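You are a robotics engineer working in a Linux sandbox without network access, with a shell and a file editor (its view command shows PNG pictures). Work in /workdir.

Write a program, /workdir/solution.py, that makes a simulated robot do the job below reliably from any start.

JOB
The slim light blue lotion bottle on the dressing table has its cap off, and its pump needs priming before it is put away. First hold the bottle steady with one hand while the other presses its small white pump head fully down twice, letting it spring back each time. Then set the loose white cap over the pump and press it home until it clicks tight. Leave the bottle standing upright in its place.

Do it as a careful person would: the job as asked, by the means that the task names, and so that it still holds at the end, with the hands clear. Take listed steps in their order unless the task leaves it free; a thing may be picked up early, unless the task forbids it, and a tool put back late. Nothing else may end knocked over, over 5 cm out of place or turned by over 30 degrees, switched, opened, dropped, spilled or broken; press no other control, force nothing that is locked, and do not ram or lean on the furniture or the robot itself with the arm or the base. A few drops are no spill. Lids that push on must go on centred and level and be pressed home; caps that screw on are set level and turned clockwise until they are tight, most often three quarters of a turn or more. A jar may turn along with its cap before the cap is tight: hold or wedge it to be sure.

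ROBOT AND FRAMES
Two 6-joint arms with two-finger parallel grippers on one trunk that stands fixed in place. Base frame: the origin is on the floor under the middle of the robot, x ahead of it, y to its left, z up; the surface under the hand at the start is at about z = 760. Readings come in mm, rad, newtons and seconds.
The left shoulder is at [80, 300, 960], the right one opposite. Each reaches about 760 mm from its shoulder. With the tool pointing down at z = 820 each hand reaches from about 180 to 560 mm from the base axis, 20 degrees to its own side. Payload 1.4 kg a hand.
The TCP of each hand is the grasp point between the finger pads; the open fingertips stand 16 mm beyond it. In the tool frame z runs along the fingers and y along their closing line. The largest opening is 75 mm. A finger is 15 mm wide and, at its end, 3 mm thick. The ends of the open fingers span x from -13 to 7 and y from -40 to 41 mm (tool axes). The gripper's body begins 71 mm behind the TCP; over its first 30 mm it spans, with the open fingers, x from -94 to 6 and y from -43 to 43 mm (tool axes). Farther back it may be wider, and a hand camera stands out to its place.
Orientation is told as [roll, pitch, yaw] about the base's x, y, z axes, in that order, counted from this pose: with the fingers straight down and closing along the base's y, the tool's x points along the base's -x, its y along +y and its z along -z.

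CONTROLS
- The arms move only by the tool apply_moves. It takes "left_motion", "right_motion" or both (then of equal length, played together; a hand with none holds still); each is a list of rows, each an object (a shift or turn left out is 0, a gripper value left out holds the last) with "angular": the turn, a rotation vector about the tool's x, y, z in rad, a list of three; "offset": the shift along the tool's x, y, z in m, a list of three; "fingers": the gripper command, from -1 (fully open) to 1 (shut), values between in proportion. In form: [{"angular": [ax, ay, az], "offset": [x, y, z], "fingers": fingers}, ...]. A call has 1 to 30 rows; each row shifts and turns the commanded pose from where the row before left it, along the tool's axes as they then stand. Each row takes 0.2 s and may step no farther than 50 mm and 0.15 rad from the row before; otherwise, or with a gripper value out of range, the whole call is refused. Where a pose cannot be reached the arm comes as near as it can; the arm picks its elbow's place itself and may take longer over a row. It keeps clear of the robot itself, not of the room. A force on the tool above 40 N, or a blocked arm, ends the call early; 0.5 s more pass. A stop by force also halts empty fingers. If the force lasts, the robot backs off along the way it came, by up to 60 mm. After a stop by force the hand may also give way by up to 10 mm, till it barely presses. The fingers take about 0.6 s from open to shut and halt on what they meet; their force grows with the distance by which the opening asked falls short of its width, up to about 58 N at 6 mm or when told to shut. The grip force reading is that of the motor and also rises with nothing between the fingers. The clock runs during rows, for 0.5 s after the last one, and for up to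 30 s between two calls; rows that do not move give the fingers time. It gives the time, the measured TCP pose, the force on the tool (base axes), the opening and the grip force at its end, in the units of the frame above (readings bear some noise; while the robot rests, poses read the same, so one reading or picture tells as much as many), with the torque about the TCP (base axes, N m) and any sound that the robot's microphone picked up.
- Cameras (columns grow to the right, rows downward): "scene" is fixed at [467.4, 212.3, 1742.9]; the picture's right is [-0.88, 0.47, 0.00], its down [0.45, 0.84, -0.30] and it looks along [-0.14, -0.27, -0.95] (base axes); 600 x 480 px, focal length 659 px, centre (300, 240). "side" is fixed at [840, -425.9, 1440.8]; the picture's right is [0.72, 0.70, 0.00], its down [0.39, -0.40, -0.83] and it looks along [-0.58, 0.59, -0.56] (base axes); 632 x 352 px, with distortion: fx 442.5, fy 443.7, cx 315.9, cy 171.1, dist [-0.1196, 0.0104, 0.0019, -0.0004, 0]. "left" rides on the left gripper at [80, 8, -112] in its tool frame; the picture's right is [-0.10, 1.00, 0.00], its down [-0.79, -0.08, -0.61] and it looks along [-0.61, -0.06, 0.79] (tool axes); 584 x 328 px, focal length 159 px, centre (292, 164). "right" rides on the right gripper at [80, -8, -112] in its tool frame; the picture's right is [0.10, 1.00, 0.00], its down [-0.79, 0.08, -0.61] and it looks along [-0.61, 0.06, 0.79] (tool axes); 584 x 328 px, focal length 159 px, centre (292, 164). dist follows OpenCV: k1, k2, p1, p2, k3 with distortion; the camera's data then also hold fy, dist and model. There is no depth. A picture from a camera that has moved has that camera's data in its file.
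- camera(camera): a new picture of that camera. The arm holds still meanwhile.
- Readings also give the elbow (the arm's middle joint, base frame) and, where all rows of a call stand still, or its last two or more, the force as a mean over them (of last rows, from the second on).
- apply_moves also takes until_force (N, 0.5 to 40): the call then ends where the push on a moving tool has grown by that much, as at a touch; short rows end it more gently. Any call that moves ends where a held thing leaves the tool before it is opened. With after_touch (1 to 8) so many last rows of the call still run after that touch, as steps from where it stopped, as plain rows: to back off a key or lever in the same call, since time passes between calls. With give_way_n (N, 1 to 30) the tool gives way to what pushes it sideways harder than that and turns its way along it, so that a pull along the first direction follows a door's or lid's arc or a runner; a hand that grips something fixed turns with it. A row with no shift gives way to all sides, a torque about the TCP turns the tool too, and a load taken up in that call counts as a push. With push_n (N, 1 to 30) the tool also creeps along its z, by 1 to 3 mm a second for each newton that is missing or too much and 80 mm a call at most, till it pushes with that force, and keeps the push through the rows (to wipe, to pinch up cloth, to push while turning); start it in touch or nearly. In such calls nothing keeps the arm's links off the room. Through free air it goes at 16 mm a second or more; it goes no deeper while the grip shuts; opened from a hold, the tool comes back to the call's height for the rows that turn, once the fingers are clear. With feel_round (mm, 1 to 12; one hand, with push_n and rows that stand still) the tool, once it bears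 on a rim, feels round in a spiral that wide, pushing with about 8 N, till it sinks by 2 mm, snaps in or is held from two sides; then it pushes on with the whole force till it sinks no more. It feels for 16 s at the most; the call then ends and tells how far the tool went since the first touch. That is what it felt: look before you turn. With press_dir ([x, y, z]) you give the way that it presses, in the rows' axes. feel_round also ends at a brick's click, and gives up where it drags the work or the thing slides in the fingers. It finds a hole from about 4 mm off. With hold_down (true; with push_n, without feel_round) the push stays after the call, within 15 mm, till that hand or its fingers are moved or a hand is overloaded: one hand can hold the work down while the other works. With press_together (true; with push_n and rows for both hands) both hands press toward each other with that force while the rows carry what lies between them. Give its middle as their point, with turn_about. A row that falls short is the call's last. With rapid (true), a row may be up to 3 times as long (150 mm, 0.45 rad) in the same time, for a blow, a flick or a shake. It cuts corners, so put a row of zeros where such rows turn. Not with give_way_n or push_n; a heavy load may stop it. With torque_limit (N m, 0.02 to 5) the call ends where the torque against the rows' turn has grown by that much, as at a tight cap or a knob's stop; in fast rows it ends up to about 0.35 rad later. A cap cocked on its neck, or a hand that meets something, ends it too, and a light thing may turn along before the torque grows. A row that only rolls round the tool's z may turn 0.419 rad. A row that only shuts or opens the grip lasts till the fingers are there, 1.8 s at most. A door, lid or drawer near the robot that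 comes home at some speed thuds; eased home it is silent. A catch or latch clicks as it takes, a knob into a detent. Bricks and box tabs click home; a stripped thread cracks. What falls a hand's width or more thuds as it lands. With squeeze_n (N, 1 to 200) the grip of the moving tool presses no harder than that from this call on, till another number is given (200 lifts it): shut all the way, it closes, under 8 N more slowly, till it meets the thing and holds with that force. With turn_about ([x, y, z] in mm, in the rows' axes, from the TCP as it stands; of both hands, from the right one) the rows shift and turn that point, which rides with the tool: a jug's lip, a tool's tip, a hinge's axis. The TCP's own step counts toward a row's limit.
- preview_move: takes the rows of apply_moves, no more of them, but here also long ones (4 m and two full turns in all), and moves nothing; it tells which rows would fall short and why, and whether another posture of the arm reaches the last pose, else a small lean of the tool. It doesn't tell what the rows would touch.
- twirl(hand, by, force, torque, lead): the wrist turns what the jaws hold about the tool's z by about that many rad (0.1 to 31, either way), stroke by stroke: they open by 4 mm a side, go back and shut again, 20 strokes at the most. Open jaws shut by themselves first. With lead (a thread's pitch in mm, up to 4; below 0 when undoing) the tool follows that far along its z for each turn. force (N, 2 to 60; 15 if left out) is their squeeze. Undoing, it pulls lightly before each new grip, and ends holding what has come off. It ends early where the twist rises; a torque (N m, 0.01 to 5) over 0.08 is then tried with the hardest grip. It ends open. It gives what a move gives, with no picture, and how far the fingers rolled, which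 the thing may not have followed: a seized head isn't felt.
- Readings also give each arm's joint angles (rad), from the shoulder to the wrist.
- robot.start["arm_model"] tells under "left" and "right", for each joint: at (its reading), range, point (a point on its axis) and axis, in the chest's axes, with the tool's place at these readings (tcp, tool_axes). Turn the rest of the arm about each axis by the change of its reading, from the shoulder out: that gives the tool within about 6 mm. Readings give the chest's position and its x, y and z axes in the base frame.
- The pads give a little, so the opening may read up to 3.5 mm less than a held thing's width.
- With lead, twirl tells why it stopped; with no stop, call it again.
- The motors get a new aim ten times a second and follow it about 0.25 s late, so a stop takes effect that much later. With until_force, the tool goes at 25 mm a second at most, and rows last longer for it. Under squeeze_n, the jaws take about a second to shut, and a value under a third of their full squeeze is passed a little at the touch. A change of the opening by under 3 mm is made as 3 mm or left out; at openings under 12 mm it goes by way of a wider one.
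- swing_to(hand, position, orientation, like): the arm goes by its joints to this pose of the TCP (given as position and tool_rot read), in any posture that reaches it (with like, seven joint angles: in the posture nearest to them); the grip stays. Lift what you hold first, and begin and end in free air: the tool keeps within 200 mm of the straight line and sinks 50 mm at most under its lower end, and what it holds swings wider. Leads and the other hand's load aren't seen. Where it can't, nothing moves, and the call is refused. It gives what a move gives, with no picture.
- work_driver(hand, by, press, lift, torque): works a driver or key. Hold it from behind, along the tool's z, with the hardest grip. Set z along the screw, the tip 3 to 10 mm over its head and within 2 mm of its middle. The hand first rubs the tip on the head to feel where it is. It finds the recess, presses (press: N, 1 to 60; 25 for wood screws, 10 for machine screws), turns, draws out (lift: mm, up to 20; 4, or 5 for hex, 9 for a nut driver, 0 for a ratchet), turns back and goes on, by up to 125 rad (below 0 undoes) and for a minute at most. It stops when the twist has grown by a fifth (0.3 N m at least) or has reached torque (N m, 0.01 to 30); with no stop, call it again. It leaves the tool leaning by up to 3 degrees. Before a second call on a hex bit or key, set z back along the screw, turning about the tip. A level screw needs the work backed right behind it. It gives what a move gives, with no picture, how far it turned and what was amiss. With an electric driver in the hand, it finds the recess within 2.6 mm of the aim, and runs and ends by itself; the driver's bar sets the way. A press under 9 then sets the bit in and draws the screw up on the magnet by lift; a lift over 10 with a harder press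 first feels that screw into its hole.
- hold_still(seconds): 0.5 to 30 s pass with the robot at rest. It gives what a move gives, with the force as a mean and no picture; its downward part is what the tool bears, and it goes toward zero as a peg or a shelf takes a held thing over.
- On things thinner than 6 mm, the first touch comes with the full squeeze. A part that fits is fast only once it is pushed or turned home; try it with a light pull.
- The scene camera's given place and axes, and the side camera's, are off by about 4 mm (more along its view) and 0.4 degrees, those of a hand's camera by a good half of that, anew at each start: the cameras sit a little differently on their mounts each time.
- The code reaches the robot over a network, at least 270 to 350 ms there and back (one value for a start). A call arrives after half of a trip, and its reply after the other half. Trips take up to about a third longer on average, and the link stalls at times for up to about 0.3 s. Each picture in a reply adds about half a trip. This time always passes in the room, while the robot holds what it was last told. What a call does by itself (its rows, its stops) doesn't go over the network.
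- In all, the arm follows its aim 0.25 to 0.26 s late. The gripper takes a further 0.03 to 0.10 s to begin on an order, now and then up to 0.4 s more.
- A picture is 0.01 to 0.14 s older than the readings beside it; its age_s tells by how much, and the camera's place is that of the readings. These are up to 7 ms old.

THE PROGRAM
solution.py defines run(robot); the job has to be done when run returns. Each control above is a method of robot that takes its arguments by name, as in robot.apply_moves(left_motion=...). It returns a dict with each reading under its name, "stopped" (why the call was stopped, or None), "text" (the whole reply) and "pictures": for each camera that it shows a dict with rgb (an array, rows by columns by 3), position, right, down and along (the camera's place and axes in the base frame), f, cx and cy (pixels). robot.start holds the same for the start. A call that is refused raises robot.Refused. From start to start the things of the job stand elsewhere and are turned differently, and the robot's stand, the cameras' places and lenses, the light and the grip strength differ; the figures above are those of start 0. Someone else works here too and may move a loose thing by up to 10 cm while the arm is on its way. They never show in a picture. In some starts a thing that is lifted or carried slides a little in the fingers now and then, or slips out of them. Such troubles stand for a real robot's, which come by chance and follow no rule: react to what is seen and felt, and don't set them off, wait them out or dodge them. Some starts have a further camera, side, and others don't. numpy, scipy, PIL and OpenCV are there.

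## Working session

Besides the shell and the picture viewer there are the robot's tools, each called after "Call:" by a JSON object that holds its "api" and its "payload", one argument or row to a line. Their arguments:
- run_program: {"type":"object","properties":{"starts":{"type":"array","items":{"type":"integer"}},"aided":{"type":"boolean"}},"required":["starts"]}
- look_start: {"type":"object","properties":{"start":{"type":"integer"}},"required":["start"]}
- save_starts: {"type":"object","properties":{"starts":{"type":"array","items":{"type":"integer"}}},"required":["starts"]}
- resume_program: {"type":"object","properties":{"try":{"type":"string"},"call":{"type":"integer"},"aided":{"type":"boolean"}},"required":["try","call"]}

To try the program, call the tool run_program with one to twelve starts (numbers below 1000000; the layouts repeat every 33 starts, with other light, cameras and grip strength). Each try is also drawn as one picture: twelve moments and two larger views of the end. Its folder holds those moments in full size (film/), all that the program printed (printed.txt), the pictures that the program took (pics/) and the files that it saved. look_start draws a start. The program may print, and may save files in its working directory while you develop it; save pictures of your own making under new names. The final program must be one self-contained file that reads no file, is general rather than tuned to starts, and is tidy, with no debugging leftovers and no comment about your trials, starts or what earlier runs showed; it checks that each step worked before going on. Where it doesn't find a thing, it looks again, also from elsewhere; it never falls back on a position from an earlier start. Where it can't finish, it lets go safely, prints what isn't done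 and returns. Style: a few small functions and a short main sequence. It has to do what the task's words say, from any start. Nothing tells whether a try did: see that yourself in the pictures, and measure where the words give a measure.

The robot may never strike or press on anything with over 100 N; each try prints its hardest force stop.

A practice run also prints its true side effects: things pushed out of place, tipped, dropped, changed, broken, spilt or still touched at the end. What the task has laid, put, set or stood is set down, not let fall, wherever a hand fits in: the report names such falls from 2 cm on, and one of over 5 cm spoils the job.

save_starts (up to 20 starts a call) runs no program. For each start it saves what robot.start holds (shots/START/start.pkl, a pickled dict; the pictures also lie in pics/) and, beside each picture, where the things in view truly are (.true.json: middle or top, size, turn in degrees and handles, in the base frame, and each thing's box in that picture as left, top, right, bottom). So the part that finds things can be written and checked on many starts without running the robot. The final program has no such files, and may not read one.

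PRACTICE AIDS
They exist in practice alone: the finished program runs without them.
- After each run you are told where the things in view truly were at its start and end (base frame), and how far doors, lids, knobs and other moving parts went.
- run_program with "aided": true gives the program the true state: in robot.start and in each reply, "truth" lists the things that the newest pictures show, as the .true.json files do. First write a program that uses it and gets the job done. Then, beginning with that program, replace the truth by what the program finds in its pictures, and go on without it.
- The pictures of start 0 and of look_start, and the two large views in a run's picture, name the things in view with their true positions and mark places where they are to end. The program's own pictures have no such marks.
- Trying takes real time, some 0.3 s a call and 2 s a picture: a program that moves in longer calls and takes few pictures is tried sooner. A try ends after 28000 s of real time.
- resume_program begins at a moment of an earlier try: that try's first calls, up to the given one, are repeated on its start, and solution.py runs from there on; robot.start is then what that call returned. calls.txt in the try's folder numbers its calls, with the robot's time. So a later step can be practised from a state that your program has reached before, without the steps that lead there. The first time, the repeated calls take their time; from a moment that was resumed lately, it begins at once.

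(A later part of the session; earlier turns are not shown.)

View /workdir/runs/030_start113/film.png

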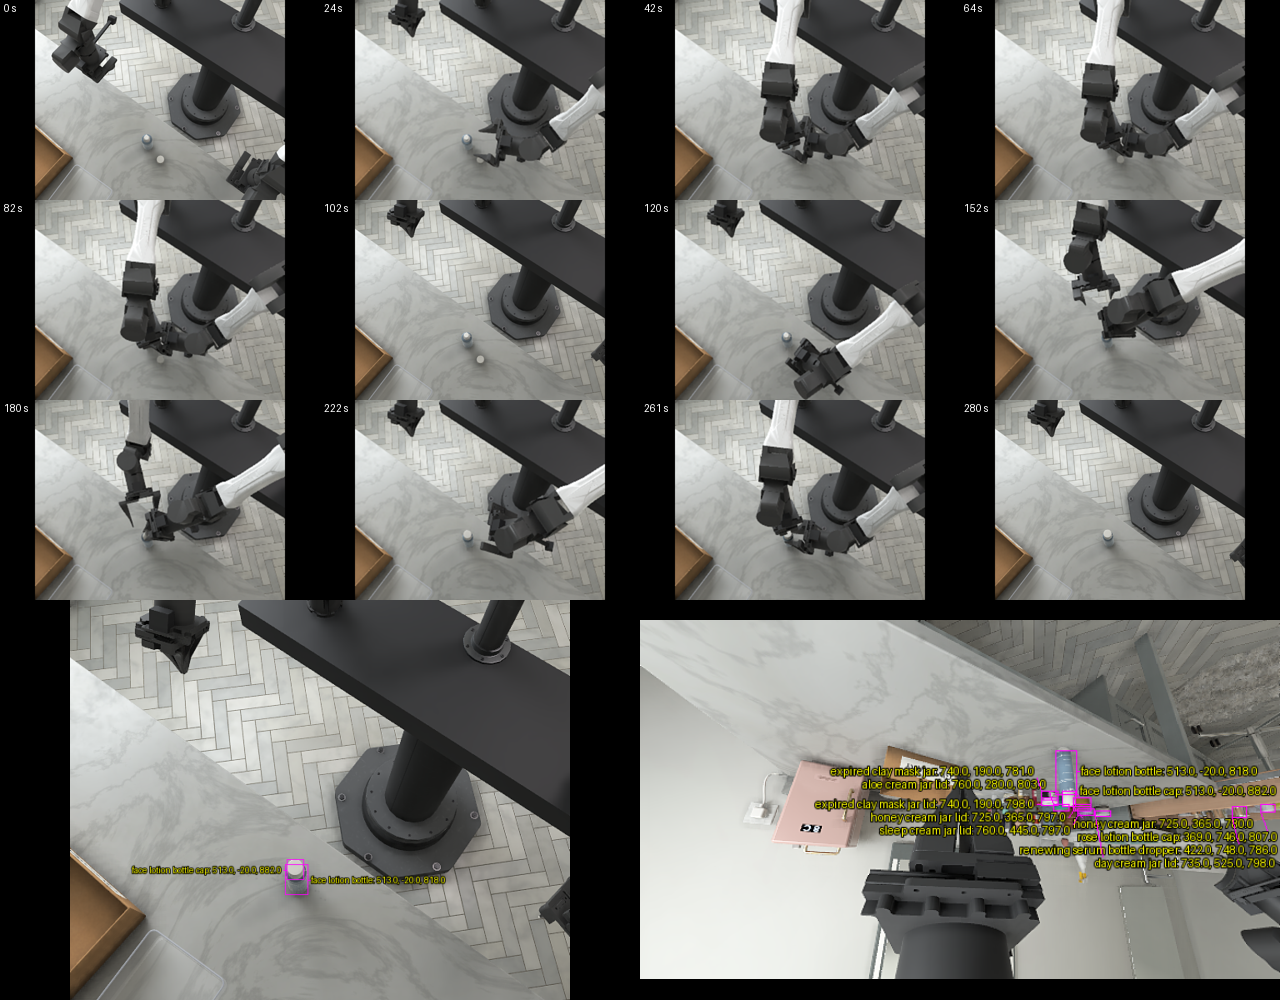

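Call:
{"api": "run_program", "payload": {
  "starts": [115,118,122,105,101,103,110,120],
  "aided": true
}}

```text
start 115: the program ran to its end; ended at 281 s after 190 calls; force stops 0; side effects: none; picture: runs/031_start115/film.png
truly, at the start (base frame, mm): face lotion bottle middle [546.0, 88.0, 818.0], turned -160.0 degrees; face lotion bottle pump middle [546.0, 88.0, 886.0], slid to -0.0 (shut 0.0, open 4.0); face lotion bottle cap middle [490.0, 100.0, 775.0], turned -90.0 degrees; expired clay mask jar lid middle [690.0, 240.0, 798.0], turned -90.0 degrees; honey cream jar lid middle [675.0, 415.0, 797.0], turned -75.0 degrees; expired clay mask jar middle [690.0, 240.0, 781.0], turned -90.0 degrees; honey cream jar middle [675.0, 415.0, 780.0], turned -75.0 degrees; aloe cream jar lid middle [710.0, 330.0, 803.0], turned -15.0 degrees; aloe cream jar middle [710.0, 330.0, 782.0], turned -15.0 degrees; lip balm stick cap middle [690.0, 160.0, 816.0], turned -90.0 degrees; lip balm stick middle [690.0, 160.0, 792.0], turned -90.0 degrees; shea butter jar lid middle [728.0, 389.0, 795.0], turned -16.0 degrees; shea butter jar middle [728.0, 389.0, 779.0], turned -16.0 degrees; enzyme mask jar lid middle [752.0, 294.0, 783.0], turned 5.0 degrees; give-away box middle [750.0, -270.0, 805.0], turned -92.0 degrees; lip balm stick cap middle [710.0, 110.0, 816.0], turned -70.0 degrees
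truly, at the end (base frame, mm): face lotion bottle middle [543.0, 94.0, 818.0], turned -159.0 degrees; face lotion bottle pump middle [543.0, 94.0, 886.0], slid to -0.0 (shut 0.0, open 4.0); face lotion bottle cap middle [543.0, 94.0, 882.0], turned -91.0 degrees; honey cream jar lid middle [675.0, 415.0, 797.0], turned -75.0 degrees; honey cream jar middle [675.0, 415.0, 780.0], turned -75.0 degrees; expired clay mask jar lid middle [690.0, 240.0, 798.0], turned -90.0 degrees; aloe cream jar lid middle [710.0, 330.0, 803.0], turned -15.0 degrees; expired clay mask jar middle [690.0, 240.0, 781.0], turned -90.0 degrees; aloe cream jar middle [710.0, 330.0, 782.0], turned -15.0 degrees; shea butter jar lid middle [728.0, 389.0, 795.0], turned -16.0 degrees; lip balm stick cap middle [690.0, 160.0, 816.0], turned -90.0 degrees; sleep cream jar lid middle [710.0, 495.0, 797.0], turned -132.0 degrees; shea butter jar middle [728.0, 389.0, 779.0], turned -16.0 degrees; lip balm stick middle [690.0, 160.0, 792.0], turned -90.0 degrees; day cream jar lid middle [685.0, 575.0, 798.0], turned -40.0 degrees; enzyme mask jar lid middle [752.0, 294.0, 783.0], turned 5.0 degrees
truly, parts that move: face lotion bottle pump slides from 0 (shut) to 4 (open) mm: -0 at the start, -0 to 4 on the way, -0 at the end
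The pump is primed and the cap is on tight.

start 118: the program ran to its end; ended at 304 s after 193 calls; force stops 0; side effects: none; picture: runs/031_start118/film.png
truly, at the start (base frame, mm): face lotion bottle middle [564.0, 46.0, 818.0], turned -69.0 degrees; face lotion bottle pump middle [564.0, 46.0, 886.0], slid to -0.0 (shut 0.0, open 4.0); face lotion bottle cap middle [490.0, 50.0, 775.0], turned -90.0 degrees; honey cream jar lid middle [675.0, 365.0, 797.0], turned -75.0 degrees; honey cream jar middle [675.0, 365.0, 780.0], turned -75.0 degrees; aloe cream jar lid middle [710.0, 280.0, 803.0], turned -15.0 degrees; expired clay mask jar lid middle [690.0, 190.0, 798.0], turned -90.0 degrees; expired clay mask jar middle [690.0, 190.0, 781.0], turned -90.0 degrees; aloe cream jar middle [710.0, 280.0, 782.0], turned -15.0 degrees; shea butter jar lid middle [728.0, 339.0, 795.0], turned -16.0 degrees; shea butter jar middle [728.0, 339.0, 779.0], turned -16.0 degrees; sleep cream jar lid middle [710.0, 445.0, 797.0], turned -132.0 degrees; lip balm stick cap middle [690.0, 110.0, 816.0], turned -90.0 degrees; sleep cream jar middle [710.0, 445.0, 781.0], turned -132.0 degrees; lip balm stick middle [690.0, 110.0, 792.0], turned -90.0 degrees; give-away box middle [750.0, -320.0, 805.0], turned -92.0 degrees
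truly, at the end (base frame, mm): face lotion bottle middle [558.0, 54.0, 818.0], turned -67.0 degrees; face lotion bottle pump middle [558.0, 54.0, 886.0], slid to -0.0 (shut 0.0, open 4.0); honey cream jar lid middle [675.0, 365.0, 797.0], turned -75.0 degrees; face lotion bottle cap middle [558.0, 54.0, 882.0], turned -104.0 degrees; honey cream jar middle [675.0, 365.0, 780.0], turned -75.0 degrees; retinol cream jar lid middle [407.0, 679.0, 794.0], turned 0.0 degrees; aloe cream jar lid middle [710.0, 280.0, 803.0], turned -15.0 degrees; sleep cream jar lid middle [710.0, 445.0, 797.0], turned -132.0 degrees; expired clay mask jar lid middle [690.0, 190.0, 798.0], turned -90.0 degrees; aloe cream jar middle [710.0, 280.0, 782.0], turned -15.0 degrees; shea butter jar lid middle [728.0, 339.0, 795.0], turned -16.0 degrees; day cream jar lid middle [685.0, 525.0, 798.0], turned -40.0 degrees; lip scrub jar lid middle [342.0, 697.0, 775.0], turned 111.0 degrees; sleep cream jar middle [710.0, 445.0, 781.0], turned -132.0 degrees; expired clay mask jar middle [690.0, 190.0, 781.0], turned -90.0 degrees; shea butter jar middle [728.0, 339.0, 779.0], turned -16.0 degrees
truly, parts that move: face lotion bottle pump slides from 0 (shut) to 4 (open) mm: -0 at the start, -0 to 4 on the way, -0 at the end
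The pump is primed and the cap is on tight.

start 122: the program ran to its end; ended at 264 s after 178 calls; force stops 0; side effects: none; picture: runs/031_start122/film.png
truly, at the start (base frame, mm): face lotion bottle middle [363.0, 76.0, 818.0], turned -92.0 degrees; face lotion bottle pump middle [363.0, 76.0, 886.0], slid to -0.0 (shut 0.0, open 4.0); face lotion bottle cap middle [440.0, 100.0, 775.0], turned -90.0 degrees; expired clay mask jar lid middle [640.0, 240.0, 798.0], turned -90.0 degrees; expired clay mask jar middle [640.0, 240.0, 781.0], turned -90.0 degrees; honey cream jar lid middle [625.0, 415.0, 797.0], turned -75.0 degrees; aloe cream jar lid middle [660.0, 330.0, 803.0], turned -15.0 degrees; honey cream jar middle [625.0, 415.0, 780.0], turned -75.0 degrees; aloe cream jar middle [660.0, 330.0, 782.0], turned -15.0 degrees; lip balm stick cap middle [640.0, 160.0, 816.0], turned -90.0 degrees; lip balm stick middle [640.0, 160.0, 792.0], turned -90.0 degrees; shea butter jar lid middle [678.0, 389.0, 795.0], turned -16.0 degrees; shea butter jar middle [678.0, 389.0, 779.0], turned -16.0 degrees; give-away box middle [700.0, -270.0, 805.0], turned -92.0 degrees; enzyme mask jar lid middle [702.0, 294.0, 783.0], turned 5.0 degrees; enzyme mask jar middle [702.0, 294.0, 773.0], turned 5.0 degrees
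truly, at the end (base frame, mm): face lotion bottle middle [358.0, 78.0, 818.0], turned -90.0 degrees; face lotion bottle pump middle [358.0, 78.0, 886.0], slid to -0.0 (shut 0.0, open 4.0); face lotion bottle cap middle [358.0, 78.0, 882.0], turned -62.0 degrees; honey cream jar lid middle [625.0, 415.0, 797.0], turned -75.0 degrees; honey cream jar middle [625.0, 415.0, 780.0], turned -75.0 degrees; aloe cream jar lid middle [660.0, 330.0, 803.0], turned -15.0 degrees; expired clay mask jar lid middle [640.0, 240.0, 798.0], turned -90.0 degrees; aloe cream jar middle [660.0, 330.0, 782.0], turned -15.0 degrees; expired clay mask jar middle [640.0, 240.0, 781.0], turned -90.0 degrees; shea butter jar lid middle [678.0, 389.0, 795.0], turned -16.0 degrees; lip balm stick cap middle [640.0, 160.0, 816.0], turned -90.0 degrees; shea butter jar middle [678.0, 389.0, 779.0], turned -16.0 degrees; sleep cream jar lid middle [660.0, 495.0, 797.0], turned -132.0 degrees; sleep cream jar middle [660.0, 495.0, 781.0], turned -132.0 degrees; lip balm stick middle [640.0, 160.0, 792.0], turned -90.0 degrees; give-away box middle [700.0, -270.0, 805.0], turned -92.0 degrees
truly, parts that move: face lotion bottle pump slides from 0 (shut) to 4 (open) mm: -0 at the start, -0 to 4 on the way, -0 at the end
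The pump is primed and the cap is on tight.

start 105: the program ran to its end; ended at 271 s after 175 calls; force stops 0; side effects: none; picture: runs/031_start105/film.png
truly, at the start (base frame, mm): face lotion bottle middle [564.0, 73.0, 818.0], turned -6.0 degrees; face lotion bottle pump middle [564.0, 73.0, 886.0], slid to -0.0 (shut 0.0, open 4.0); face lotion bottle cap middle [490.0, 100.0, 775.0], turned -90.0 degrees; expired clay mask jar lid middle [690.0, 240.0, 798.0], turned -90.0 degrees; honey cream jar lid middle [675.0, 415.0, 797.0], turned -75.0 degrees; expired clay mask jar middle [690.0, 240.0, 781.0], turned -90.0 degrees; honey cream jar middle [675.0, 415.0, 780.0], turned -75.0 degrees; aloe cream jar lid middle [710.0, 330.0, 803.0], turned -15.0 degrees; aloe cream jar middle [710.0, 330.0, 782.0], turned -15.0 degrees; lip balm stick cap middle [690.0, 160.0, 816.0], turned -90.0 degrees; lip balm stick middle [690.0, 160.0, 792.0], turned -90.0 degrees; shea butter jar lid middle [728.0, 389.0, 795.0], turned -16.0 degrees; shea butter jar middle [728.0, 389.0, 779.0], turned -16.0 degrees; give-away box middle [750.0, -270.0, 805.0], turned -92.0 degrees; enzyme mask jar lid middle [752.0, 294.0, 783.0], turned 5.0 degrees; enzyme mask jar middle [752.0, 294.0, 773.0], turned 5.0 degrees
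truly, at the end (base frame, mm): face lotion bottle middle [561.0, 77.0, 818.0], turned -5.0 degrees; face lotion bottle pump middle [561.0, 77.0, 886.0], slid to -0.0 (shut 0.0, open 4.0); face lotion bottle cap middle [561.0, 77.0, 882.0], turned -89.0 degrees; honey cream jar lid middle [675.0, 415.0, 797.0], turned -75.0 degrees; honey cream jar middle [675.0, 415.0, 780.0], turned -75.0 degrees; expired clay mask jar lid middle [690.0, 240.0, 798.0], turned -90.0 degrees; aloe cream jar lid middle [710.0, 330.0, 803.0], turned -15.0 degrees; expired clay mask jar middle [690.0, 240.0, 781.0], turned -90.0 degrees; aloe cream jar middle [710.0, 330.0, 782.0], turned -15.0 degrees; shea butter jar lid middle [728.0, 389.0, 795.0], turned -16.0 degrees; lip balm stick cap middle [690.0, 160.0, 816.0], turned -90.0 degrees; sleep cream jar lid middle [710.0, 495.0, 797.0], turned -132.0 degrees; shea butter jar middle [728.0, 389.0, 779.0], turned -16.0 degrees; lip balm stick middle [690.0, 160.0, 792.0], turned -90.0 degrees; sleep cream jar middle [710.0, 495.0, 781.0], turned -132.0 degrees; day cream jar lid middle [685.0, 575.0, 798.0], turned -40.0 degrees
truly, parts that move: face lotion bottle pump slides from 0 (shut) to 4 (open) mm: -0 at the start, -0 to 4 on the way, -0 at the end
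The pump is primed and the cap is on tight.

start 101: the program ran to its end; ended at 600 s after 442 calls; force stops 0; side effects: pile face lotion was pushed out of place; picture: runs/031_start101/film.png
truly, at the start (base frame, mm): face lotion bottle middle [369.0, -144.0, 818.0], turned 135.0 degrees; face lotion bottle pump middle [369.0, -144.0, 886.0], slid to -0.0 (shut 0.0, open 4.0); honey cream jar lid middle [625.0, 365.0, 797.0], turned -75.0 degrees; honey cream jar middle [625.0, 365.0, 780.0], turned -75.0 degrees; face lotion bottle cap middle [440.0, 50.0, 775.0], turned -90.0 degrees; aloe cream jar lid middle [660.0, 280.0, 803.0], turned -15.0 degrees; expired clay mask jar lid middle [640.0, 190.0, 798.0], turned -90.0 degrees; aloe cream jar middle [660.0, 280.0, 782.0], turned -15.0 degrees; expired clay mask jar middle [640.0, 190.0, 781.0], turned -90.0 degrees; shea butter jar lid middle [678.0, 339.0, 795.0], turned -16.0 degrees; shea butter jar middle [678.0, 339.0, 779.0], turned -16.0 degrees; sleep cream jar lid middle [660.0, 445.0, 797.0], turned -132.0 degrees; lip balm stick cap middle [640.0, 110.0, 816.0], turned -90.0 degrees; give-away box middle [700.0, -320.0, 805.0], turned -92.0 degrees; lip balm stick middle [640.0, 110.0, 792.0], turned -90.0 degrees; enzyme mask jar lid middle [702.0, 244.0, 783.0], turned 5.0 degrees
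truly, at the end (base frame, mm): face lotion bottle middle [424.0, -113.0, 818.0], turned 127.0 degrees; face lotion bottle pump middle [424.0, -113.0, 886.0], slid to -0.0 (shut 0.0, open 4.0); face lotion bottle cap middle [424.0, -113.0, 882.0], turned -113.0 degrees; honey cream jar lid middle [625.0, 365.0, 797.0], turned -75.0 degrees; honey cream jar middle [625.0, 365.0, 780.0], turned -75.0 degrees; aloe cream jar lid middle [660.0, 280.0, 803.0], turned -15.0 degrees; sleep cream jar lid middle [660.0, 445.0, 797.0], turned -132.0 degrees; shea butter jar lid middle [678.0, 339.0, 795.0], turned -16.0 degrees; aloe cream jar middle [660.0, 280.0, 782.0], turned -15.0 degrees; expired clay mask jar lid middle [640.0, 190.0, 798.0], turned -90.0 degrees; sleep cream jar middle [660.0, 445.0, 781.0], turned -132.0 degrees; day cream jar lid middle [635.0, 525.0, 798.0], turned -40.0 degrees; shea butter jar middle [678.0, 339.0, 779.0], turned -16.0 degrees; expired clay mask jar middle [640.0, 190.0, 781.0], turned -90.0 degrees; day cream jar middle [635.0, 525.0, 781.0], turned -40.0 degrees; give-away box middle [700.0, -320.0, 805.0], turned -92.0 degrees
truly, parts that move: face lotion bottle pump slides from 0 (shut) to 4 (open) mm: -0 at the start, -0 to 4 on the way, -0 at the end
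Trouble: the cap does not go over the collar
The pump is primed and the cap is on tight.

start 103: the program ran to its end; ended at 262 s after 169 calls; force stops 0; side effects: none; picture: runs/031_start103/film.png
truly, at the start (base frame, mm): face lotion bottle middle [526.0, -175.0, 818.0], turned 15.0 degrees; face lotion bottle pump middle [526.0, -175.0, 886.0], slid to -0.0 (shut 0.0, open 4.0); face lotion bottle cap middle [540.0, 50.0, 775.0], turned -90.0 degrees; honey cream jar lid middle [725.0, 365.0, 797.0], turned -75.0 degrees; honey cream jar middle [725.0, 365.0, 780.0], turned -75.0 degrees; expired clay mask jar lid middle [740.0, 190.0, 798.0], turned -90.0 degrees; aloe cream jar lid middle [760.0, 280.0, 803.0], turned -15.0 degrees; expired clay mask jar middle [740.0, 190.0, 781.0], turned -90.0 degrees; aloe cream jar middle [760.0, 280.0, 782.0], turned -15.0 degrees; shea butter jar lid middle [778.0, 339.0, 795.0], turned -16.0 degrees; retinol cream jar lid middle [457.0, 679.0, 794.0], turned 0.0 degrees; shea butter jar middle [778.0, 339.0, 779.0], turned -16.0 degrees; lip balm stick cap middle [740.0, 110.0, 816.0], turned -90.0 degrees; sleep cream jar lid middle [760.0, 445.0, 797.0], turned -132.0 degrees; lip balm stick middle [740.0, 110.0, 792.0], turned -90.0 degrees; slotted basket middle [365.0, 686.0, 755.0], turned -90.0 degrees
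truly, at the end (base frame, mm): face lotion bottle middle [518.0, -180.0, 818.0], turned 12.0 degrees; face lotion bottle pump middle [518.0, -180.0, 886.0], slid to -0.0 (shut 0.0, open 4.0); face lotion bottle cap middle [518.0, -180.0, 882.0], turned -121.0 degrees; honey cream jar lid middle [725.0, 365.0, 797.0], turned -75.0 degrees; honey cream jar middle [725.0, 365.0, 780.0], turned -75.0 degrees; rose lotion bottle cap middle [369.0, 746.0, 807.0], turned -90.0 degrees; aloe cream jar lid middle [760.0, 280.0, 803.0], turned -15.0 degrees; renewing serum bottle dropper middle [422.0, 748.0, 786.0], turned -90.0 degrees; sleep cream jar lid middle [760.0, 445.0, 797.0], turned -132.0 degrees; expired clay mask jar lid middle [740.0, 190.0, 798.0], turned -90.0 degrees; day cream jar lid middle [735.0, 525.0, 798.0], turned -40.0 degrees; aloe cream jar middle [760.0, 280.0, 782.0], turned -15.0 degrees; essence bottle cap middle [465.0, 751.0, 809.0], turned -90.0 degrees; expired clay mask jar middle [740.0, 190.0, 781.0], turned -90.0 degrees; day cream jar middle [735.0, 525.0, 781.0], turned -40.0 degrees
truly, parts that move: face lotion bottle pump slides from 0 (shut) to 4 (open) mm: -0 at the start, -0 to 4 on the way, -0 at the end
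The pump is primed and the cap is on tight.

start 110: the program ran to its end; ended at 264 s after 167 calls; force stops 0; side effects: none; picture: runs/031_start110/film.png
truly, at the start (base frame, mm): face lotion bottle middle [563.0, -151.0, 818.0], turned 78.0 degrees; face lotion bottle pump middle [563.0, -151.0, 886.0], slid to -0.0 (shut 0.0, open 4.0); face lotion bottle cap middle [540.0, 50.0, 775.0], turned -90.0 degrees; honey cream jar lid middle [725.0, 365.0, 797.0], turned -75.0 degrees; honey cream jar middle [725.0, 365.0, 780.0], turned -75.0 degrees; expired clay mask jar lid middle [740.0, 190.0, 798.0], turned -90.0 degrees; aloe cream jar lid middle [760.0, 280.0, 803.0], turned -15.0 degrees; expired clay mask jar middle [740.0, 190.0, 781.0], turned -90.0 degrees; aloe cream jar middle [760.0, 280.0, 782.0], turned -15.0 degrees; shea butter jar lid middle [778.0, 339.0, 795.0], turned -16.0 degrees; retinol cream jar lid middle [457.0, 679.0, 794.0], turned 0.0 degrees; shea butter jar middle [778.0, 339.0, 779.0], turned -16.0 degrees; lip balm stick cap middle [740.0, 110.0, 816.0], turned -90.0 degrees; sleep cream jar lid middle [760.0, 445.0, 797.0], turned -132.0 degrees; lip balm stick middle [740.0, 110.0, 792.0], turned -90.0 degrees; sleep cream jar middle [760.0, 445.0, 781.0], turned -132.0 degrees
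truly, at the end (base frame, mm): face lotion bottle middle [570.0, -152.0, 818.0], turned 78.0 degrees; face lotion bottle pump middle [570.0, -152.0, 886.0], slid to -0.0 (shut 0.0, open 4.0); face lotion bottle cap middle [570.0, -152.0, 882.0], turned -110.0 degrees; honey cream jar lid middle [725.0, 365.0, 797.0], turned -75.0 degrees; honey cream jar middle [725.0, 365.0, 780.0], turned -75.0 degrees; aloe cream jar lid middle [760.0, 280.0, 803.0], turned -15.0 degrees; renewing serum bottle dropper middle [422.0, 748.0, 786.0], turned -90.0 degrees; sleep cream jar lid middle [760.0, 445.0, 797.0], turned -132.0 degrees; expired clay mask jar lid middle [740.0, 190.0, 798.0], turned -90.0 degrees; day cream jar lid middle [735.0, 525.0, 798.0], turned -40.0 degrees; aloe cream jar middle [760.0, 280.0, 782.0], turned -15.0 degrees; essence bottle cap middle [465.0, 751.0, 809.0], turned -90.0 degrees; shea butter jar lid middle [778.0, 339.0, 795.0], turned -16.0 degrees; sleep cream jar middle [760.0, 445.0, 781.0], turned -132.0 degrees; expired clay mask jar middle [740.0, 190.0, 781.0], turned -90.0 degrees
truly, parts that move: face lotion bottle pump slides from 0 (shut) to 4 (open) mm: -0 at the start, -0 to 4 on the way, -0 at the end
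The pump is primed and the cap is on tight.

start 120: the program ran to its end; ended at 251 s after 177 calls; force stops 0; side effects: none; picture: runs/031_start120/film.png
truly, at the start (base frame, mm): face lotion bottle middle [439.0, -74.0, 818.0], turned 33.0 degrees; face lotion bottle pump middle [439.0, -74.0, 886.0], slid to -0.0 (shut 0.0, open 4.0); face lotion bottle cap middle [490.0, 100.0, 775.0], turned -90.0 degrees; expired clay mask jar lid middle [690.0, 240.0, 798.0], turned -90.0 degrees; honey cream jar lid middle [675.0, 415.0, 797.0], turned -75.0 degrees; expired clay mask jar middle [690.0, 240.0, 781.0], turned -90.0 degrees; honey cream jar middle [675.0, 415.0, 780.0], turned -75.0 degrees; aloe cream jar lid middle [710.0, 330.0, 803.0], turned -15.0 degrees; lip balm stick cap middle [690.0, 160.0, 816.0], turned -90.0 degrees; aloe cream jar middle [710.0, 330.0, 782.0], turned -15.0 degrees; lip balm stick middle [690.0, 160.0, 792.0], turned -90.0 degrees; shea butter jar lid middle [728.0, 389.0, 795.0], turned -16.0 degrees; shea butter jar middle [728.0, 389.0, 779.0], turned -16.0 degrees; give-away box middle [750.0, -270.0, 805.0], turned -92.0 degrees; enzyme mask jar lid middle [752.0, 294.0, 783.0], turned 5.0 degrees; lip balm stick cap middle [710.0, 110.0, 816.0], turned -70.0 degrees
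truly, at the end (base frame, mm): face lotion bottle middle [440.0, -77.0, 818.0], turned 33.0 degrees; face lotion bottle pump middle [440.0, -77.0, 886.0], slid to -0.0 (shut 0.0, open 4.0); face lotion bottle cap middle [440.0, -77.0, 882.0], turned -99.0 degrees; honey cream jar lid middle [675.0, 415.0, 797.0], turned -75.0 degrees; honey cream jar middle [675.0, 415.0, 780.0], turned -75.0 degrees; expired clay mask jar lid middle [690.0, 240.0, 798.0], turned -90.0 degrees; aloe cream jar lid middle [710.0, 330.0, 803.0], turned -15.0 degrees; expired clay mask jar middle [690.0, 240.0, 781.0], turned -90.0 degrees; aloe cream jar middle [710.0, 330.0, 782.0], turned -15.0 degrees; shea butter jar lid middle [728.0, 389.0, 795.0], turned -16.0 degrees; lip balm stick cap middle [690.0, 160.0, 816.0], turned -90.0 degrees; shea butter jar middle [728.0, 389.0, 779.0], turned -16.0 degrees; sleep cream jar lid middle [710.0, 495.0, 797.0], turned -132.0 degrees; lip balm stick middle [690.0, 160.0, 792.0], turned -90.0 degrees; sleep cream jar middle [710.0, 495.0, 781.0], turned -132.0 degrees; retinol cream jar lid middle [407.0, 729.0, 794.0], turned 0.0 degrees
truly, parts that move: face lotion bottle pump slides from 0 (shut) to 4 (open) mm: -0 at the start, -0 to 4 on the way, -0 at the end
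The pump is primed and the cap is on tight.
```

```bash
cd /workdir && python3 dev/sum.py 031
```

```text
101: || hold left [-75 45 26] aim(-2,0)3 13N/3.4 20N-29N/4.0 S128.75; 13N/3.0 20N-30N/4.0 S128.5; || pick right [40 38] 69 || cap [30 38 -60] MOVED[8,5,0] al6 sk3 h-0,-1,-2,-1,-2 0.3 102.1 T 0,0,108.5 Bt 0.0,0.0; MOVED[7,5,0] al7 sk9 h-1,-1,-2,-1,-1 0.7 102.2 T -0,-1,109.5 Bt 0.0,0.0; MOVED[9,5,0] al6 sk12 h-1,-0,-1,-0,-1 0.4 102.1 T 0,0,109.5 Bt 0.0,0.0; MOVED[8,2,0] al4 sk2 h-1,-0,-1,-1,-1 0.5 102.7 T 0,0,109.5 Bt 0.0,0.0; !!the cap does not go over the collar!! || cap [30 36 -60] MOVED[9,4,0] al8 sk3 h-0,0,0,-0,-0 0.1 102.3 T 0,0,109.5 Bt 0.0,0.0; MOVED[8,2,0] al5 sk0 h-0,-0,-1,-1,-1 0.3 102.8 T 0,0,109.5 Bt 0.0,0.0; MOVED[9,6,0] al7 sk9 h-0,-1,-1,-0,3 -0.1 103.3 T -1,0,108.5 Bt 1.8,-0.4; al4 sk2 h-1,2,2,1,2 -0.0 106.6 T 0,-0,108.5 Bt 2.0,-1.1; || hold right [55 -65 28] aim(-4,-2)6 aim(-2,-5)3 11N snap 24N || END 2 True d63 z882] tilt 0
103: || hold left [-70 50 26] aim(-1,0)1 11N/2.8 20N-28N/4.0 S128.75; 11N/3.0 19N-30N/4.0 S128.75; || pick right [40 38] 121 || cap [10 38 -70] al6 sk2 h-0,2,2,0,0 -0.2 106.2 T -2,-1,110.5 Bt 0.0,0.0; || hold left [-70 50 26] aim(0,2)1 MOVED[-8,-4,0] snap 12N || END 2 True d9 z882] tilt 0
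105: || hold right [70 -50 32] aim(-1,-0)2 12N/2.9 21N-29N/4.0 S129.5; 11N/2.9 23N-28N/4.0 S129.75; || pick left [-20 42] 29 || cap [-20 41 70] al5 sk2 h6,0,-0,-1,-0 0.1 106.7 T 0,0,109.5 Bt 0.0,0.0; || hold right [70 -50 32] aim(1,-2)3 12N snap 22N || END 2 True d5 z882] tilt 0
110: || hold left [-65 55 26] aim(0,0)1 13N/3.0 21N-31N/4.0 S128.75; 10N/2.6 24N-27N-31N/4.0 S128.75; || pick right [40 38] 107 || cap [20 38 -60] al3 sk2 h-0,-0,-0,0,0 -0.5 107.2 T 0,0,109.5 Bt 0.0,0.0; || hold left [-60 60 30] aim(0,0)0 snap 12N || END 2 True d7 z882] tilt 0
115: || hold right [70 -50 26] aim(-1,0)2 11N/2.7 23N-27N/4.0 S129.25; 13N/2.8 19N-29N/4.0 S127.0; || pick left [-20 50] 25 || cap [-20 51 70] al7 sk7 h0,1,1,-0,1 -0.0 109.7 T 0,-1,115.5 Bt 0.5,0.2; || hold right [70 -50 26] aim(3,-6)6 aim(0,-0)1 snap 12N || END 2 True d7 z882] tilt 0
118: || hold right [70 -50 32] aim(2,-0)2 12N/2.8 22N-25N-30N/4.0 S128.5; 12N/2.8 20N-29N/4.0 S128.5; || pick left [-10 42] 26 || cap [-30 42 60] al5 sk5 h1,1,0,0,1 0.2 106.0 T 1,1,107.5 Bt 0.5,0.3; || hold right [70 -50 32] aim(2,-4)4 aim(2,1)2 13N snap 23N MOVED[-7,8,0] || END 2 True d10 z882] tilt 0
120: || hold left [-65 55 26] aim(2,2)3 15N/3.4 20N-29N/4.0 S129.25; 13N/3.0 21N-30N/4.0 S129.25; || pick right [40 38] 67 || cap [30 37 -60] al6 sk5 h1,1,-0,-0,-0 0.4 107.8 T -1,-0,110.5 Bt 0.0,0.0; || hold left [-65 55 26] aim(1,2)2 snap 14N || END 2 True d3 z882] tilt 0
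122: || hold right [65 -55 26] aim(4,-6)6 aim(-0,-0)2 13N/3.2 21N-31N/4.0 S128.75; 13N/3.6 21N-31N/4.0 S129.0; || pick left [-70 42] 16 || cap [-40 42 50] al6 sk0 h2,3,5,0,3 0.0 108.9 T 0,0,108.5 Bt 1.7,0.7; || hold right [65 -55 26] aim(8,-9)11 aim(1,2)3 snap 13N || END 2 True d5 z882] tilt 0
```

```bash
cd /workdir && cat lg.sh; ./lg.sh 031_start101 'PLAN|ALIGN|HOOK|SEAT|CROSS|GRIP' | head -90
```

```text
#!/bin/bash
# usage: lg.sh run [grep pattern]
cd /workdir; grep -E "${2:-.}" runs/$1/log.txt | sed 's/  */ /g; s/\[ /[/g; s/ \]/]/g' | cut -c1-200
PLAN hold left [-75. 45. 26.]
CROSS [1.4 1.7 -1.] 1.01
PLAN pick right [40. 38.] 69
GRIP [12.1 -0.1 18.9] 38.1 0.76
PLAN cap [30. 38.1 -60.]
GRIP [12.2 -0. 18.9] 38.1 0.67
CROSS [-2.9 -2.2 1.2] 0.8
ALIGN V [-4.9 -2. 141.3] 3 T -5,-2,142.5 Bt 0.0,0.0 Ct 0 Fz 0
GRIP [11.8 -0.1 18.7] 34.6 0.51
CROSS [-0.8 -0.9 -0.4] 0.69
ALIGN V [3.4 -0.9 142.3] 2 T 4,-1,142.5 Bt 0.0,0.0 Ct 3 Fz -2
GRIP [12.3 -0.2 19.] 36.3 0.71
CROSS [1.1 0.9 0.3] 0.77
ALIGN V [-1.9 2.8 124.6] 0 T -9,3,123.5 Bt 0.0,0.0 Ct 16 Fz 0
GRIP [12.2 -0.5 19.] 36.3 0.72
CROSS [-1.1 -0.8 0.2] 0.87
ALIGN V [-4.1 -0. 122.9] 0 T -9,-0,122.5 Bt 0.0,0.0 Ct 17 Fz 1
GRIP [12.5 -0.2 19.1] 36.3 0.7
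CROSS [-0.6 -0.4 -0.1] 0.94
ALIGN V [-3.9 -0.9 118.] 0 T -9,-1,117.5 Bt 0.0,0.0 Ct 17 Fz -4
GRIP [12.4 -0.5 19.1] 36.3 0.72
CROSS [-0.5 -0.3 0.2] 1.15
ALIGN V [-3.9 -0.6 117.1] 0 T -9,-1,116.5 Bt 0.0,0.0 Ct 16 Fz -3
HOOK -0.4 T -5,-1,113.5 Bt 0.0,0.0 Ct 16 Fz 5
HOOK -0.6 T -3,-1,112.5 Bt 0.0,0.0 Ct 10 Fz 5
HOOK -1.7 T -1,-0,109.5 Bt 0.0,0.0 Ct 6 Fz 5
HOOK -1.1 T 0,0,108.5 Bt 0.0,0.0 Ct 1 Fz 5
HOOK -1.9 T 0,0,108.5 Bt 0.0,0.0 Ct 1 Fz 5
GRIP [12.2 -0.5 18.9] 36.4 0.46
SEAT 0.3 102.1 T 0,0,108.5 Bt 0.0,0.0 Ct 1 Fz 0
GRIP [12.2 -0.1 18.9] 36.3 0.59
CROSS [-5.1 -2.8 5.2] 0.8
ALIGN V [-7.5 -0.4 144.1] 9 T -8,-1,147.5 Bt 0.0,0.0 Ct 2 Fz -4
GRIP [13.7 0. 19.9] 45.0 0.49
CROSS [-1.3 -0.6 1.2] 0.86
ALIGN V [-1.2 -1.6 141.9] 3 T -4,-2,143.5 Bt 0.0,0.0 Ct 7 Fz 0
GRIP [12.8 -0.2 19.3] 41.5 0.57
CROSS [-0.2 -0. 0.2] 0.75
ALIGN V [-4.1 2.5 125.9] 0 T -12,2,125.5 Bt 0.0,0.0 Ct 22 Fz -2
GRIP [12.7 0.1 19.1] 41.5 0.61
CROSS [-0.3 0. 0.7] 0.77
ALIGN V [-2.6 0.2 123.5] 0 T -9,-0,122.5 Bt 0.0,0.0 Ct 22 Fz 0
GRIP [12.7 -0.7 19.1] 41.5 0.58
CROSS [0.2 0.3 0.5] 0.91
ALIGN V [-2.6 -0.2 116.] 0 T -10,-1,114.5 Bt 0.0,0.0 Ct 22 Fz 2
GRIP [13. -0.7 19.3] 41.5 0.57
CROSS [-0.9 -0.4 0.6] 0.82
ALIGN V [-5. -0.5 115.5] 0 T -11,-2,114.5 Bt 0.0,0.0 Ct 21 Fz 2
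GRIP [12.6 -0.1 19.] 41.5 0.57
CROSS [0.7 0.5 -0.1] 0.97
ALIGN V [-2.4 -0.5 117.3] 0 T -10,-1,116.5 Bt 0.0,0.0 Ct 21 Fz -2
HOOK -1.3 T -6,-0,114.5 Bt 0.0,0.0 Ct 21 Fz 5
HOOK -1.4 T -4,0,114.5 Bt 0.0,0.0 Ct 15 Fz 5
HOOK -1.7 T -3,-1,111.5 Bt 0.0,0.0 Ct 12 Fz 5
HOOK -0.9 T -1,0,109.5 Bt 0.0,0.0 Ct 6 Fz 5
HOOK -0.6 T -0,-1,109.5 Bt 0.0,0.0 Ct 4 Fz 5
GRIP [13.1 -0.5 19.2] 41.5 0.57
SEAT 0.7 102.2 T -0,-1,109.5 Bt 0.0,0.0 Ct 4 Fz -1
GRIP [13.9 0. 19.8] 41.5 0.51
CROSS [-5.7 -3.5 4.] 0.62
ALIGN V [-6.2 0.3 147.3] 12 T -7,-0,149.5 Bt 0.0,0.0 Ct 7 Fz -2
GRIP [11.8 -0.2 18.6] 29.5 0.59
CROSS [-0.3 -0.4 -0.4] 0.88
ALIGN V [2.9 -1.6 143.8] 9 T 3,-1,143.5 Bt 0.0,0.0 Ct 5 Fz -2
GRIP [13.9 -0.4 19.9] 38.1 0.57
CROSS [-0.5 -0.3 0.4] 0.72
ALIGN V [-1.2 -0.2 141.9] 0 T -4,-0,142.5 Bt 0.0,0.0 Ct 3 Fz 1
GRIP [12.8 0.1 19.2] 38.1 0.58
CROSS [-0.5 -0.2 0.5] 0.94
ALIGN V [-4.6 2.6 122.8] 0 T -12,2,121.5 Bt 0.0,0.0 Ct 21 Fz 2
GRIP [12.6 -0.5 19.1] 38.1 0.53
CROSS [-0.2 -0.1 0.2] 0.83
ALIGN V [-3.8 2. 121.9] 0 T -11,2,120.5 Bt 0.0,0.0 Ct 21 Fz 2
GRIP [12.7 -0.2 19.1] 38.0 0.55
CROSS [-0.2 0. 0.5] 1.01
ALIGN V [-4.1 0. 116.] 0 T -11,-1,114.5 Bt 0.0,0.0 Ct 21 Fz -2
HOOK -0.6 T -6,-0,113.5 Bt 0.0,0.0 Ct 21 Fz 5
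HOOK -0.5 T -4,-0,113.5 Bt 0.0,0.0 Ct 15 Fz 5
HOOK -0.6 T -3,-1,111.5 Bt 0.0,0.0 Ct 12 Fz 5
HOOK -0.3 T -1,-0,109.5 Bt 0.0,0.0 Ct 6 Fz 5
HOOK -0.7 T 0,0,109.5 Bt 0.0,0.0 Ct 4 Fz 5
GRIP [12.8 -0.3 19.1] 38.1 0.57
SEAT 0.4 102.1 T 0,0,109.5 Bt 0.0,0.0 Ct 4 Fz -0
GRIP [13. -1.4 19.4] 38.1 0.54
CROSS [-3.7 -2.3 3.] 0.8
ALIGN V [-0.9 -0.1 146.1] 2 T -2,0,147.5 Bt 0.0,0.0 Ct 4 Fz -0
GRIP [12.7 0.4 19.] 36.4 0.64
CROSS [-0.3 -0.1 0.3] 0.81
ALIGN V [1.1 -1.1 142.1] 0 T -0,-1,142.5 Bt 0.0,0.0 Ct 2 Fz -1
GRIP [12.6 0.1 18.8] 36.4 0.75
```

```bash
cd /workdir && ./lg.sh 031_start115 'PLAN cap|ALIGN|HOOK|SEAT|CROSS|GRIP|RELEASED' | sed -n 2,45p; ./lg.sh 031_start115 | grep -A22 -m1 HOOK | cut -c1-170
```

```text
GRIP [16.5 -0.3 14.2] 51.1 0.86
PLAN cap [-20. 51.1 70.]
GRIP [15.8 -0.2 13.6] 51.1 0.63
CROSS [0. 0. 0.] 0.64
ALIGN V [0.2 -1.1 143.4] 7 T -1,-1,143.5 Bt 0.0,0.0 Ct 6 Fz -1
GRIP [16.4 -0.1 14.1] 44.2 0.57
CROSS [-1.2 0.3 0.8] 0.7
ALIGN V [-0.2 0.6 142.3] 0 T 0,0,143.5 Bt 0.0,0.0 Ct 0 Fz -1
GRIP [16.4 -0.1 14.1] 44.2 1
CROSS [3.9 -1.4 -0.3] 0.48
ALIGN V [0.5 2.8 119.8] 0 T -3,3,119.5 Bt 0.0,0.0 Ct 17 Fz -2
GRIP [16.4 -0.1 14.1] 44.2 1
CROSS [1.5 -0.9 0.9] 0.53
ALIGN V [-2.4 0.3 121.9] 0 T -8,0,121.5 Bt 0.0,0.0 Ct 17 Fz -2
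GRIP [16.4 -0.1 14.1] 44.2 1
CROSS [0. -0.1 0.3] 0.61
ALIGN V [-3.5 -0.5 118.] 0 T -9,0,117.5 Bt 0.0,0.0 Ct 17 Fz 2
GRIP [16.4 -0.1 14.1] 44.2 1
CROSS [0.7 -0.6 0.9] 0.51
ALIGN V [-3.6 -1.8 115.8] 0 T -9,-1,115.5 Bt 0.0,0.0 Ct 17 Fz -3
GRIP [15.4 0.1 13.5] 44.2 0.58
CROSS [0.7 -0.4 0.4] 0.53
ALIGN V [-3.3 -0.8 117.1] 0 T -9,-1,116.5 Bt 0.0,0.0 Ct 17 Fz -2
HOOK 0.0 T -5,-1,115.5 Bt 0.0,0.0 Ct 17 Fz 3
HOOK 0.8 T -4,-0,116.4 Bt 0.7,-0.3 Ct 11 Fz 3
HOOK 0.6 T -2,-1,116.5 Bt 0.5,0.2 Ct 8 Fz 3
HOOK -0.2 T -1,-1,116.5 Bt 0.0,0.0 Ct 2 Fz 3
HOOK 0.9 T 0,-1,115.5 Bt 0.5,0.2 Ct 1 Fz 3
GRIP [16.3 -0.7 14.1] 44.2 0.54
SEAT -0.0 109.7 T 0,-1,115.5 Bt 0.5,0.2 Ct 1 Fz 1
RELEASED T 0,0,108.5 Bt 0.0,0.0 Ct 0 Fz 1
CROSS [3. -3.7 -4.9] 0.83
CROSS [0.1 -0.1 -0.3] 0.93
HOOK 0.0 T -5,-1,115.5 Bt 0.0,0.0 Ct 17 Fz 3
go left [538.8 84.8 914.9] err [1.3 -1. -0.2] F [-1.8 0.5 -0.4] w 24.0 t 181.8 | B [546, 90, 818] tilt 1 | P [547, 89, 887] now -0.0 | C [543, 90, 892] tilt 11
find bottle 0.84 0.84 moved [-0.1 0. 0.1] -> [541.5 84.2 749.9] [4.3 0.4]
HOOK 0.8 T -4,-0,116.4 Bt 0.7,-0.3 Ct 11 Fz 3
go left [541.4 83.9 912.2] err [1.9 -1.5 -1.7] F [-5.9 2.5 1.6] w 24.0 t 184.6 | B [546, 90, 818] tilt 0 | P [547, 90, 887] now -0.0 | C [544, 90, 892] tilt 8
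find bottle 0.85 0.83 moved [-0. 0.1 0.1] -> [541.5 84.3 750.] [4.2 0.4]
HOOK 0.6 T -2,-1,116.5 Bt 0.5,0.2 Ct 8 Fz 3
go left [543.8 83. 910.] err [1.8 -1.3 -1.9] F [-7.1 2.9 -0.1] w 24.0 t 187.5 | B [546, 90, 818] tilt 0 | P [546, 90, 886] now -0.0 | C [545, 90, 891] tilt 2
find bottle 0.84 0.85 moved [-0. 0.1 -0.1] -> [541.4 84.5 749.9] [3.9 0.6]
HOOK -0.2 T -1,-1,116.5 Bt 0.0,0.0 Ct 2 Fz 3
go left [545. 82.6 908.5] err [0.9 -0.8 -2.8] F [-5.4 2.6 1.4] w 24.0 t 189.7 | B [546, 90, 818] tilt 1 | P [547, 90, 887] now -0.0 | C [547, 89, 891] tilt 1
find bottle 0.85 0.86 moved [0.1 0.1 0.1] -> [541.5 84.5 750.] [4.4 0.4]
HOOK 0.9 T 0,-1,115.5 Bt 0.5,0.2 Ct 1 Fz 3
find bottle 0.61 0.48 moved [0.4 -0. 0.2] -> [547.1 82.6 780.] [-4.4 1.2]
find cap 0.34 0.54 moved [-0.4 -0.7 -1.1] -> [543.9 82.9 889.7] [-4.3 2.2]
GRIP [16.3 -0.7 14.1] 44.2 0.54
SEAT -0.0 109.7 T 0,-1,115.5 Bt 0.5,0.2 Ct 1 Fz 1
fingers left 50 50.0
RELEASED T 0,0,108.5 Bt 0.0,0.0 Ct 0 Fz 1
go left [538.6 85. 953.1] err [1.6 -0.7 -0.9] F [8.1 -4.4 0.6] w 50.0 t 194.5 | B [546, 91, 818] tilt 0 | P [546, 91, 886] now -0.0 | C [546, 91, 883] tilt 0
go left [506. 93.7 954.8] err [0.7 -0.5 -0.6] F [6.8 -2.8 -0.8] w 50.0 t 195.8 | B [546, 91, 818] tilt 0 | P [546, 91, 886] now -0.0 | C [546, 91, 883] tilt 0
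go left [453.9 111.3 956.8] err [1.8 -1.3 0.1] F [0.4 1.8 -0.8] w 50.0 t 197.3 | B [546, 91, 818] tilt 0 | P [546, 91, 886] now -0.0 | C [546, 91, 883] tilt 0
go left [370. 350. 970.] err [2.6 0.2 2.9] F [-1. 0.3 -1.9] w 50.0 t 199.9 | B [546, 91, 818] tilt 0 | P [546, 91, 886] now -0.0 | C [546, 91, 883] tilt 0
```

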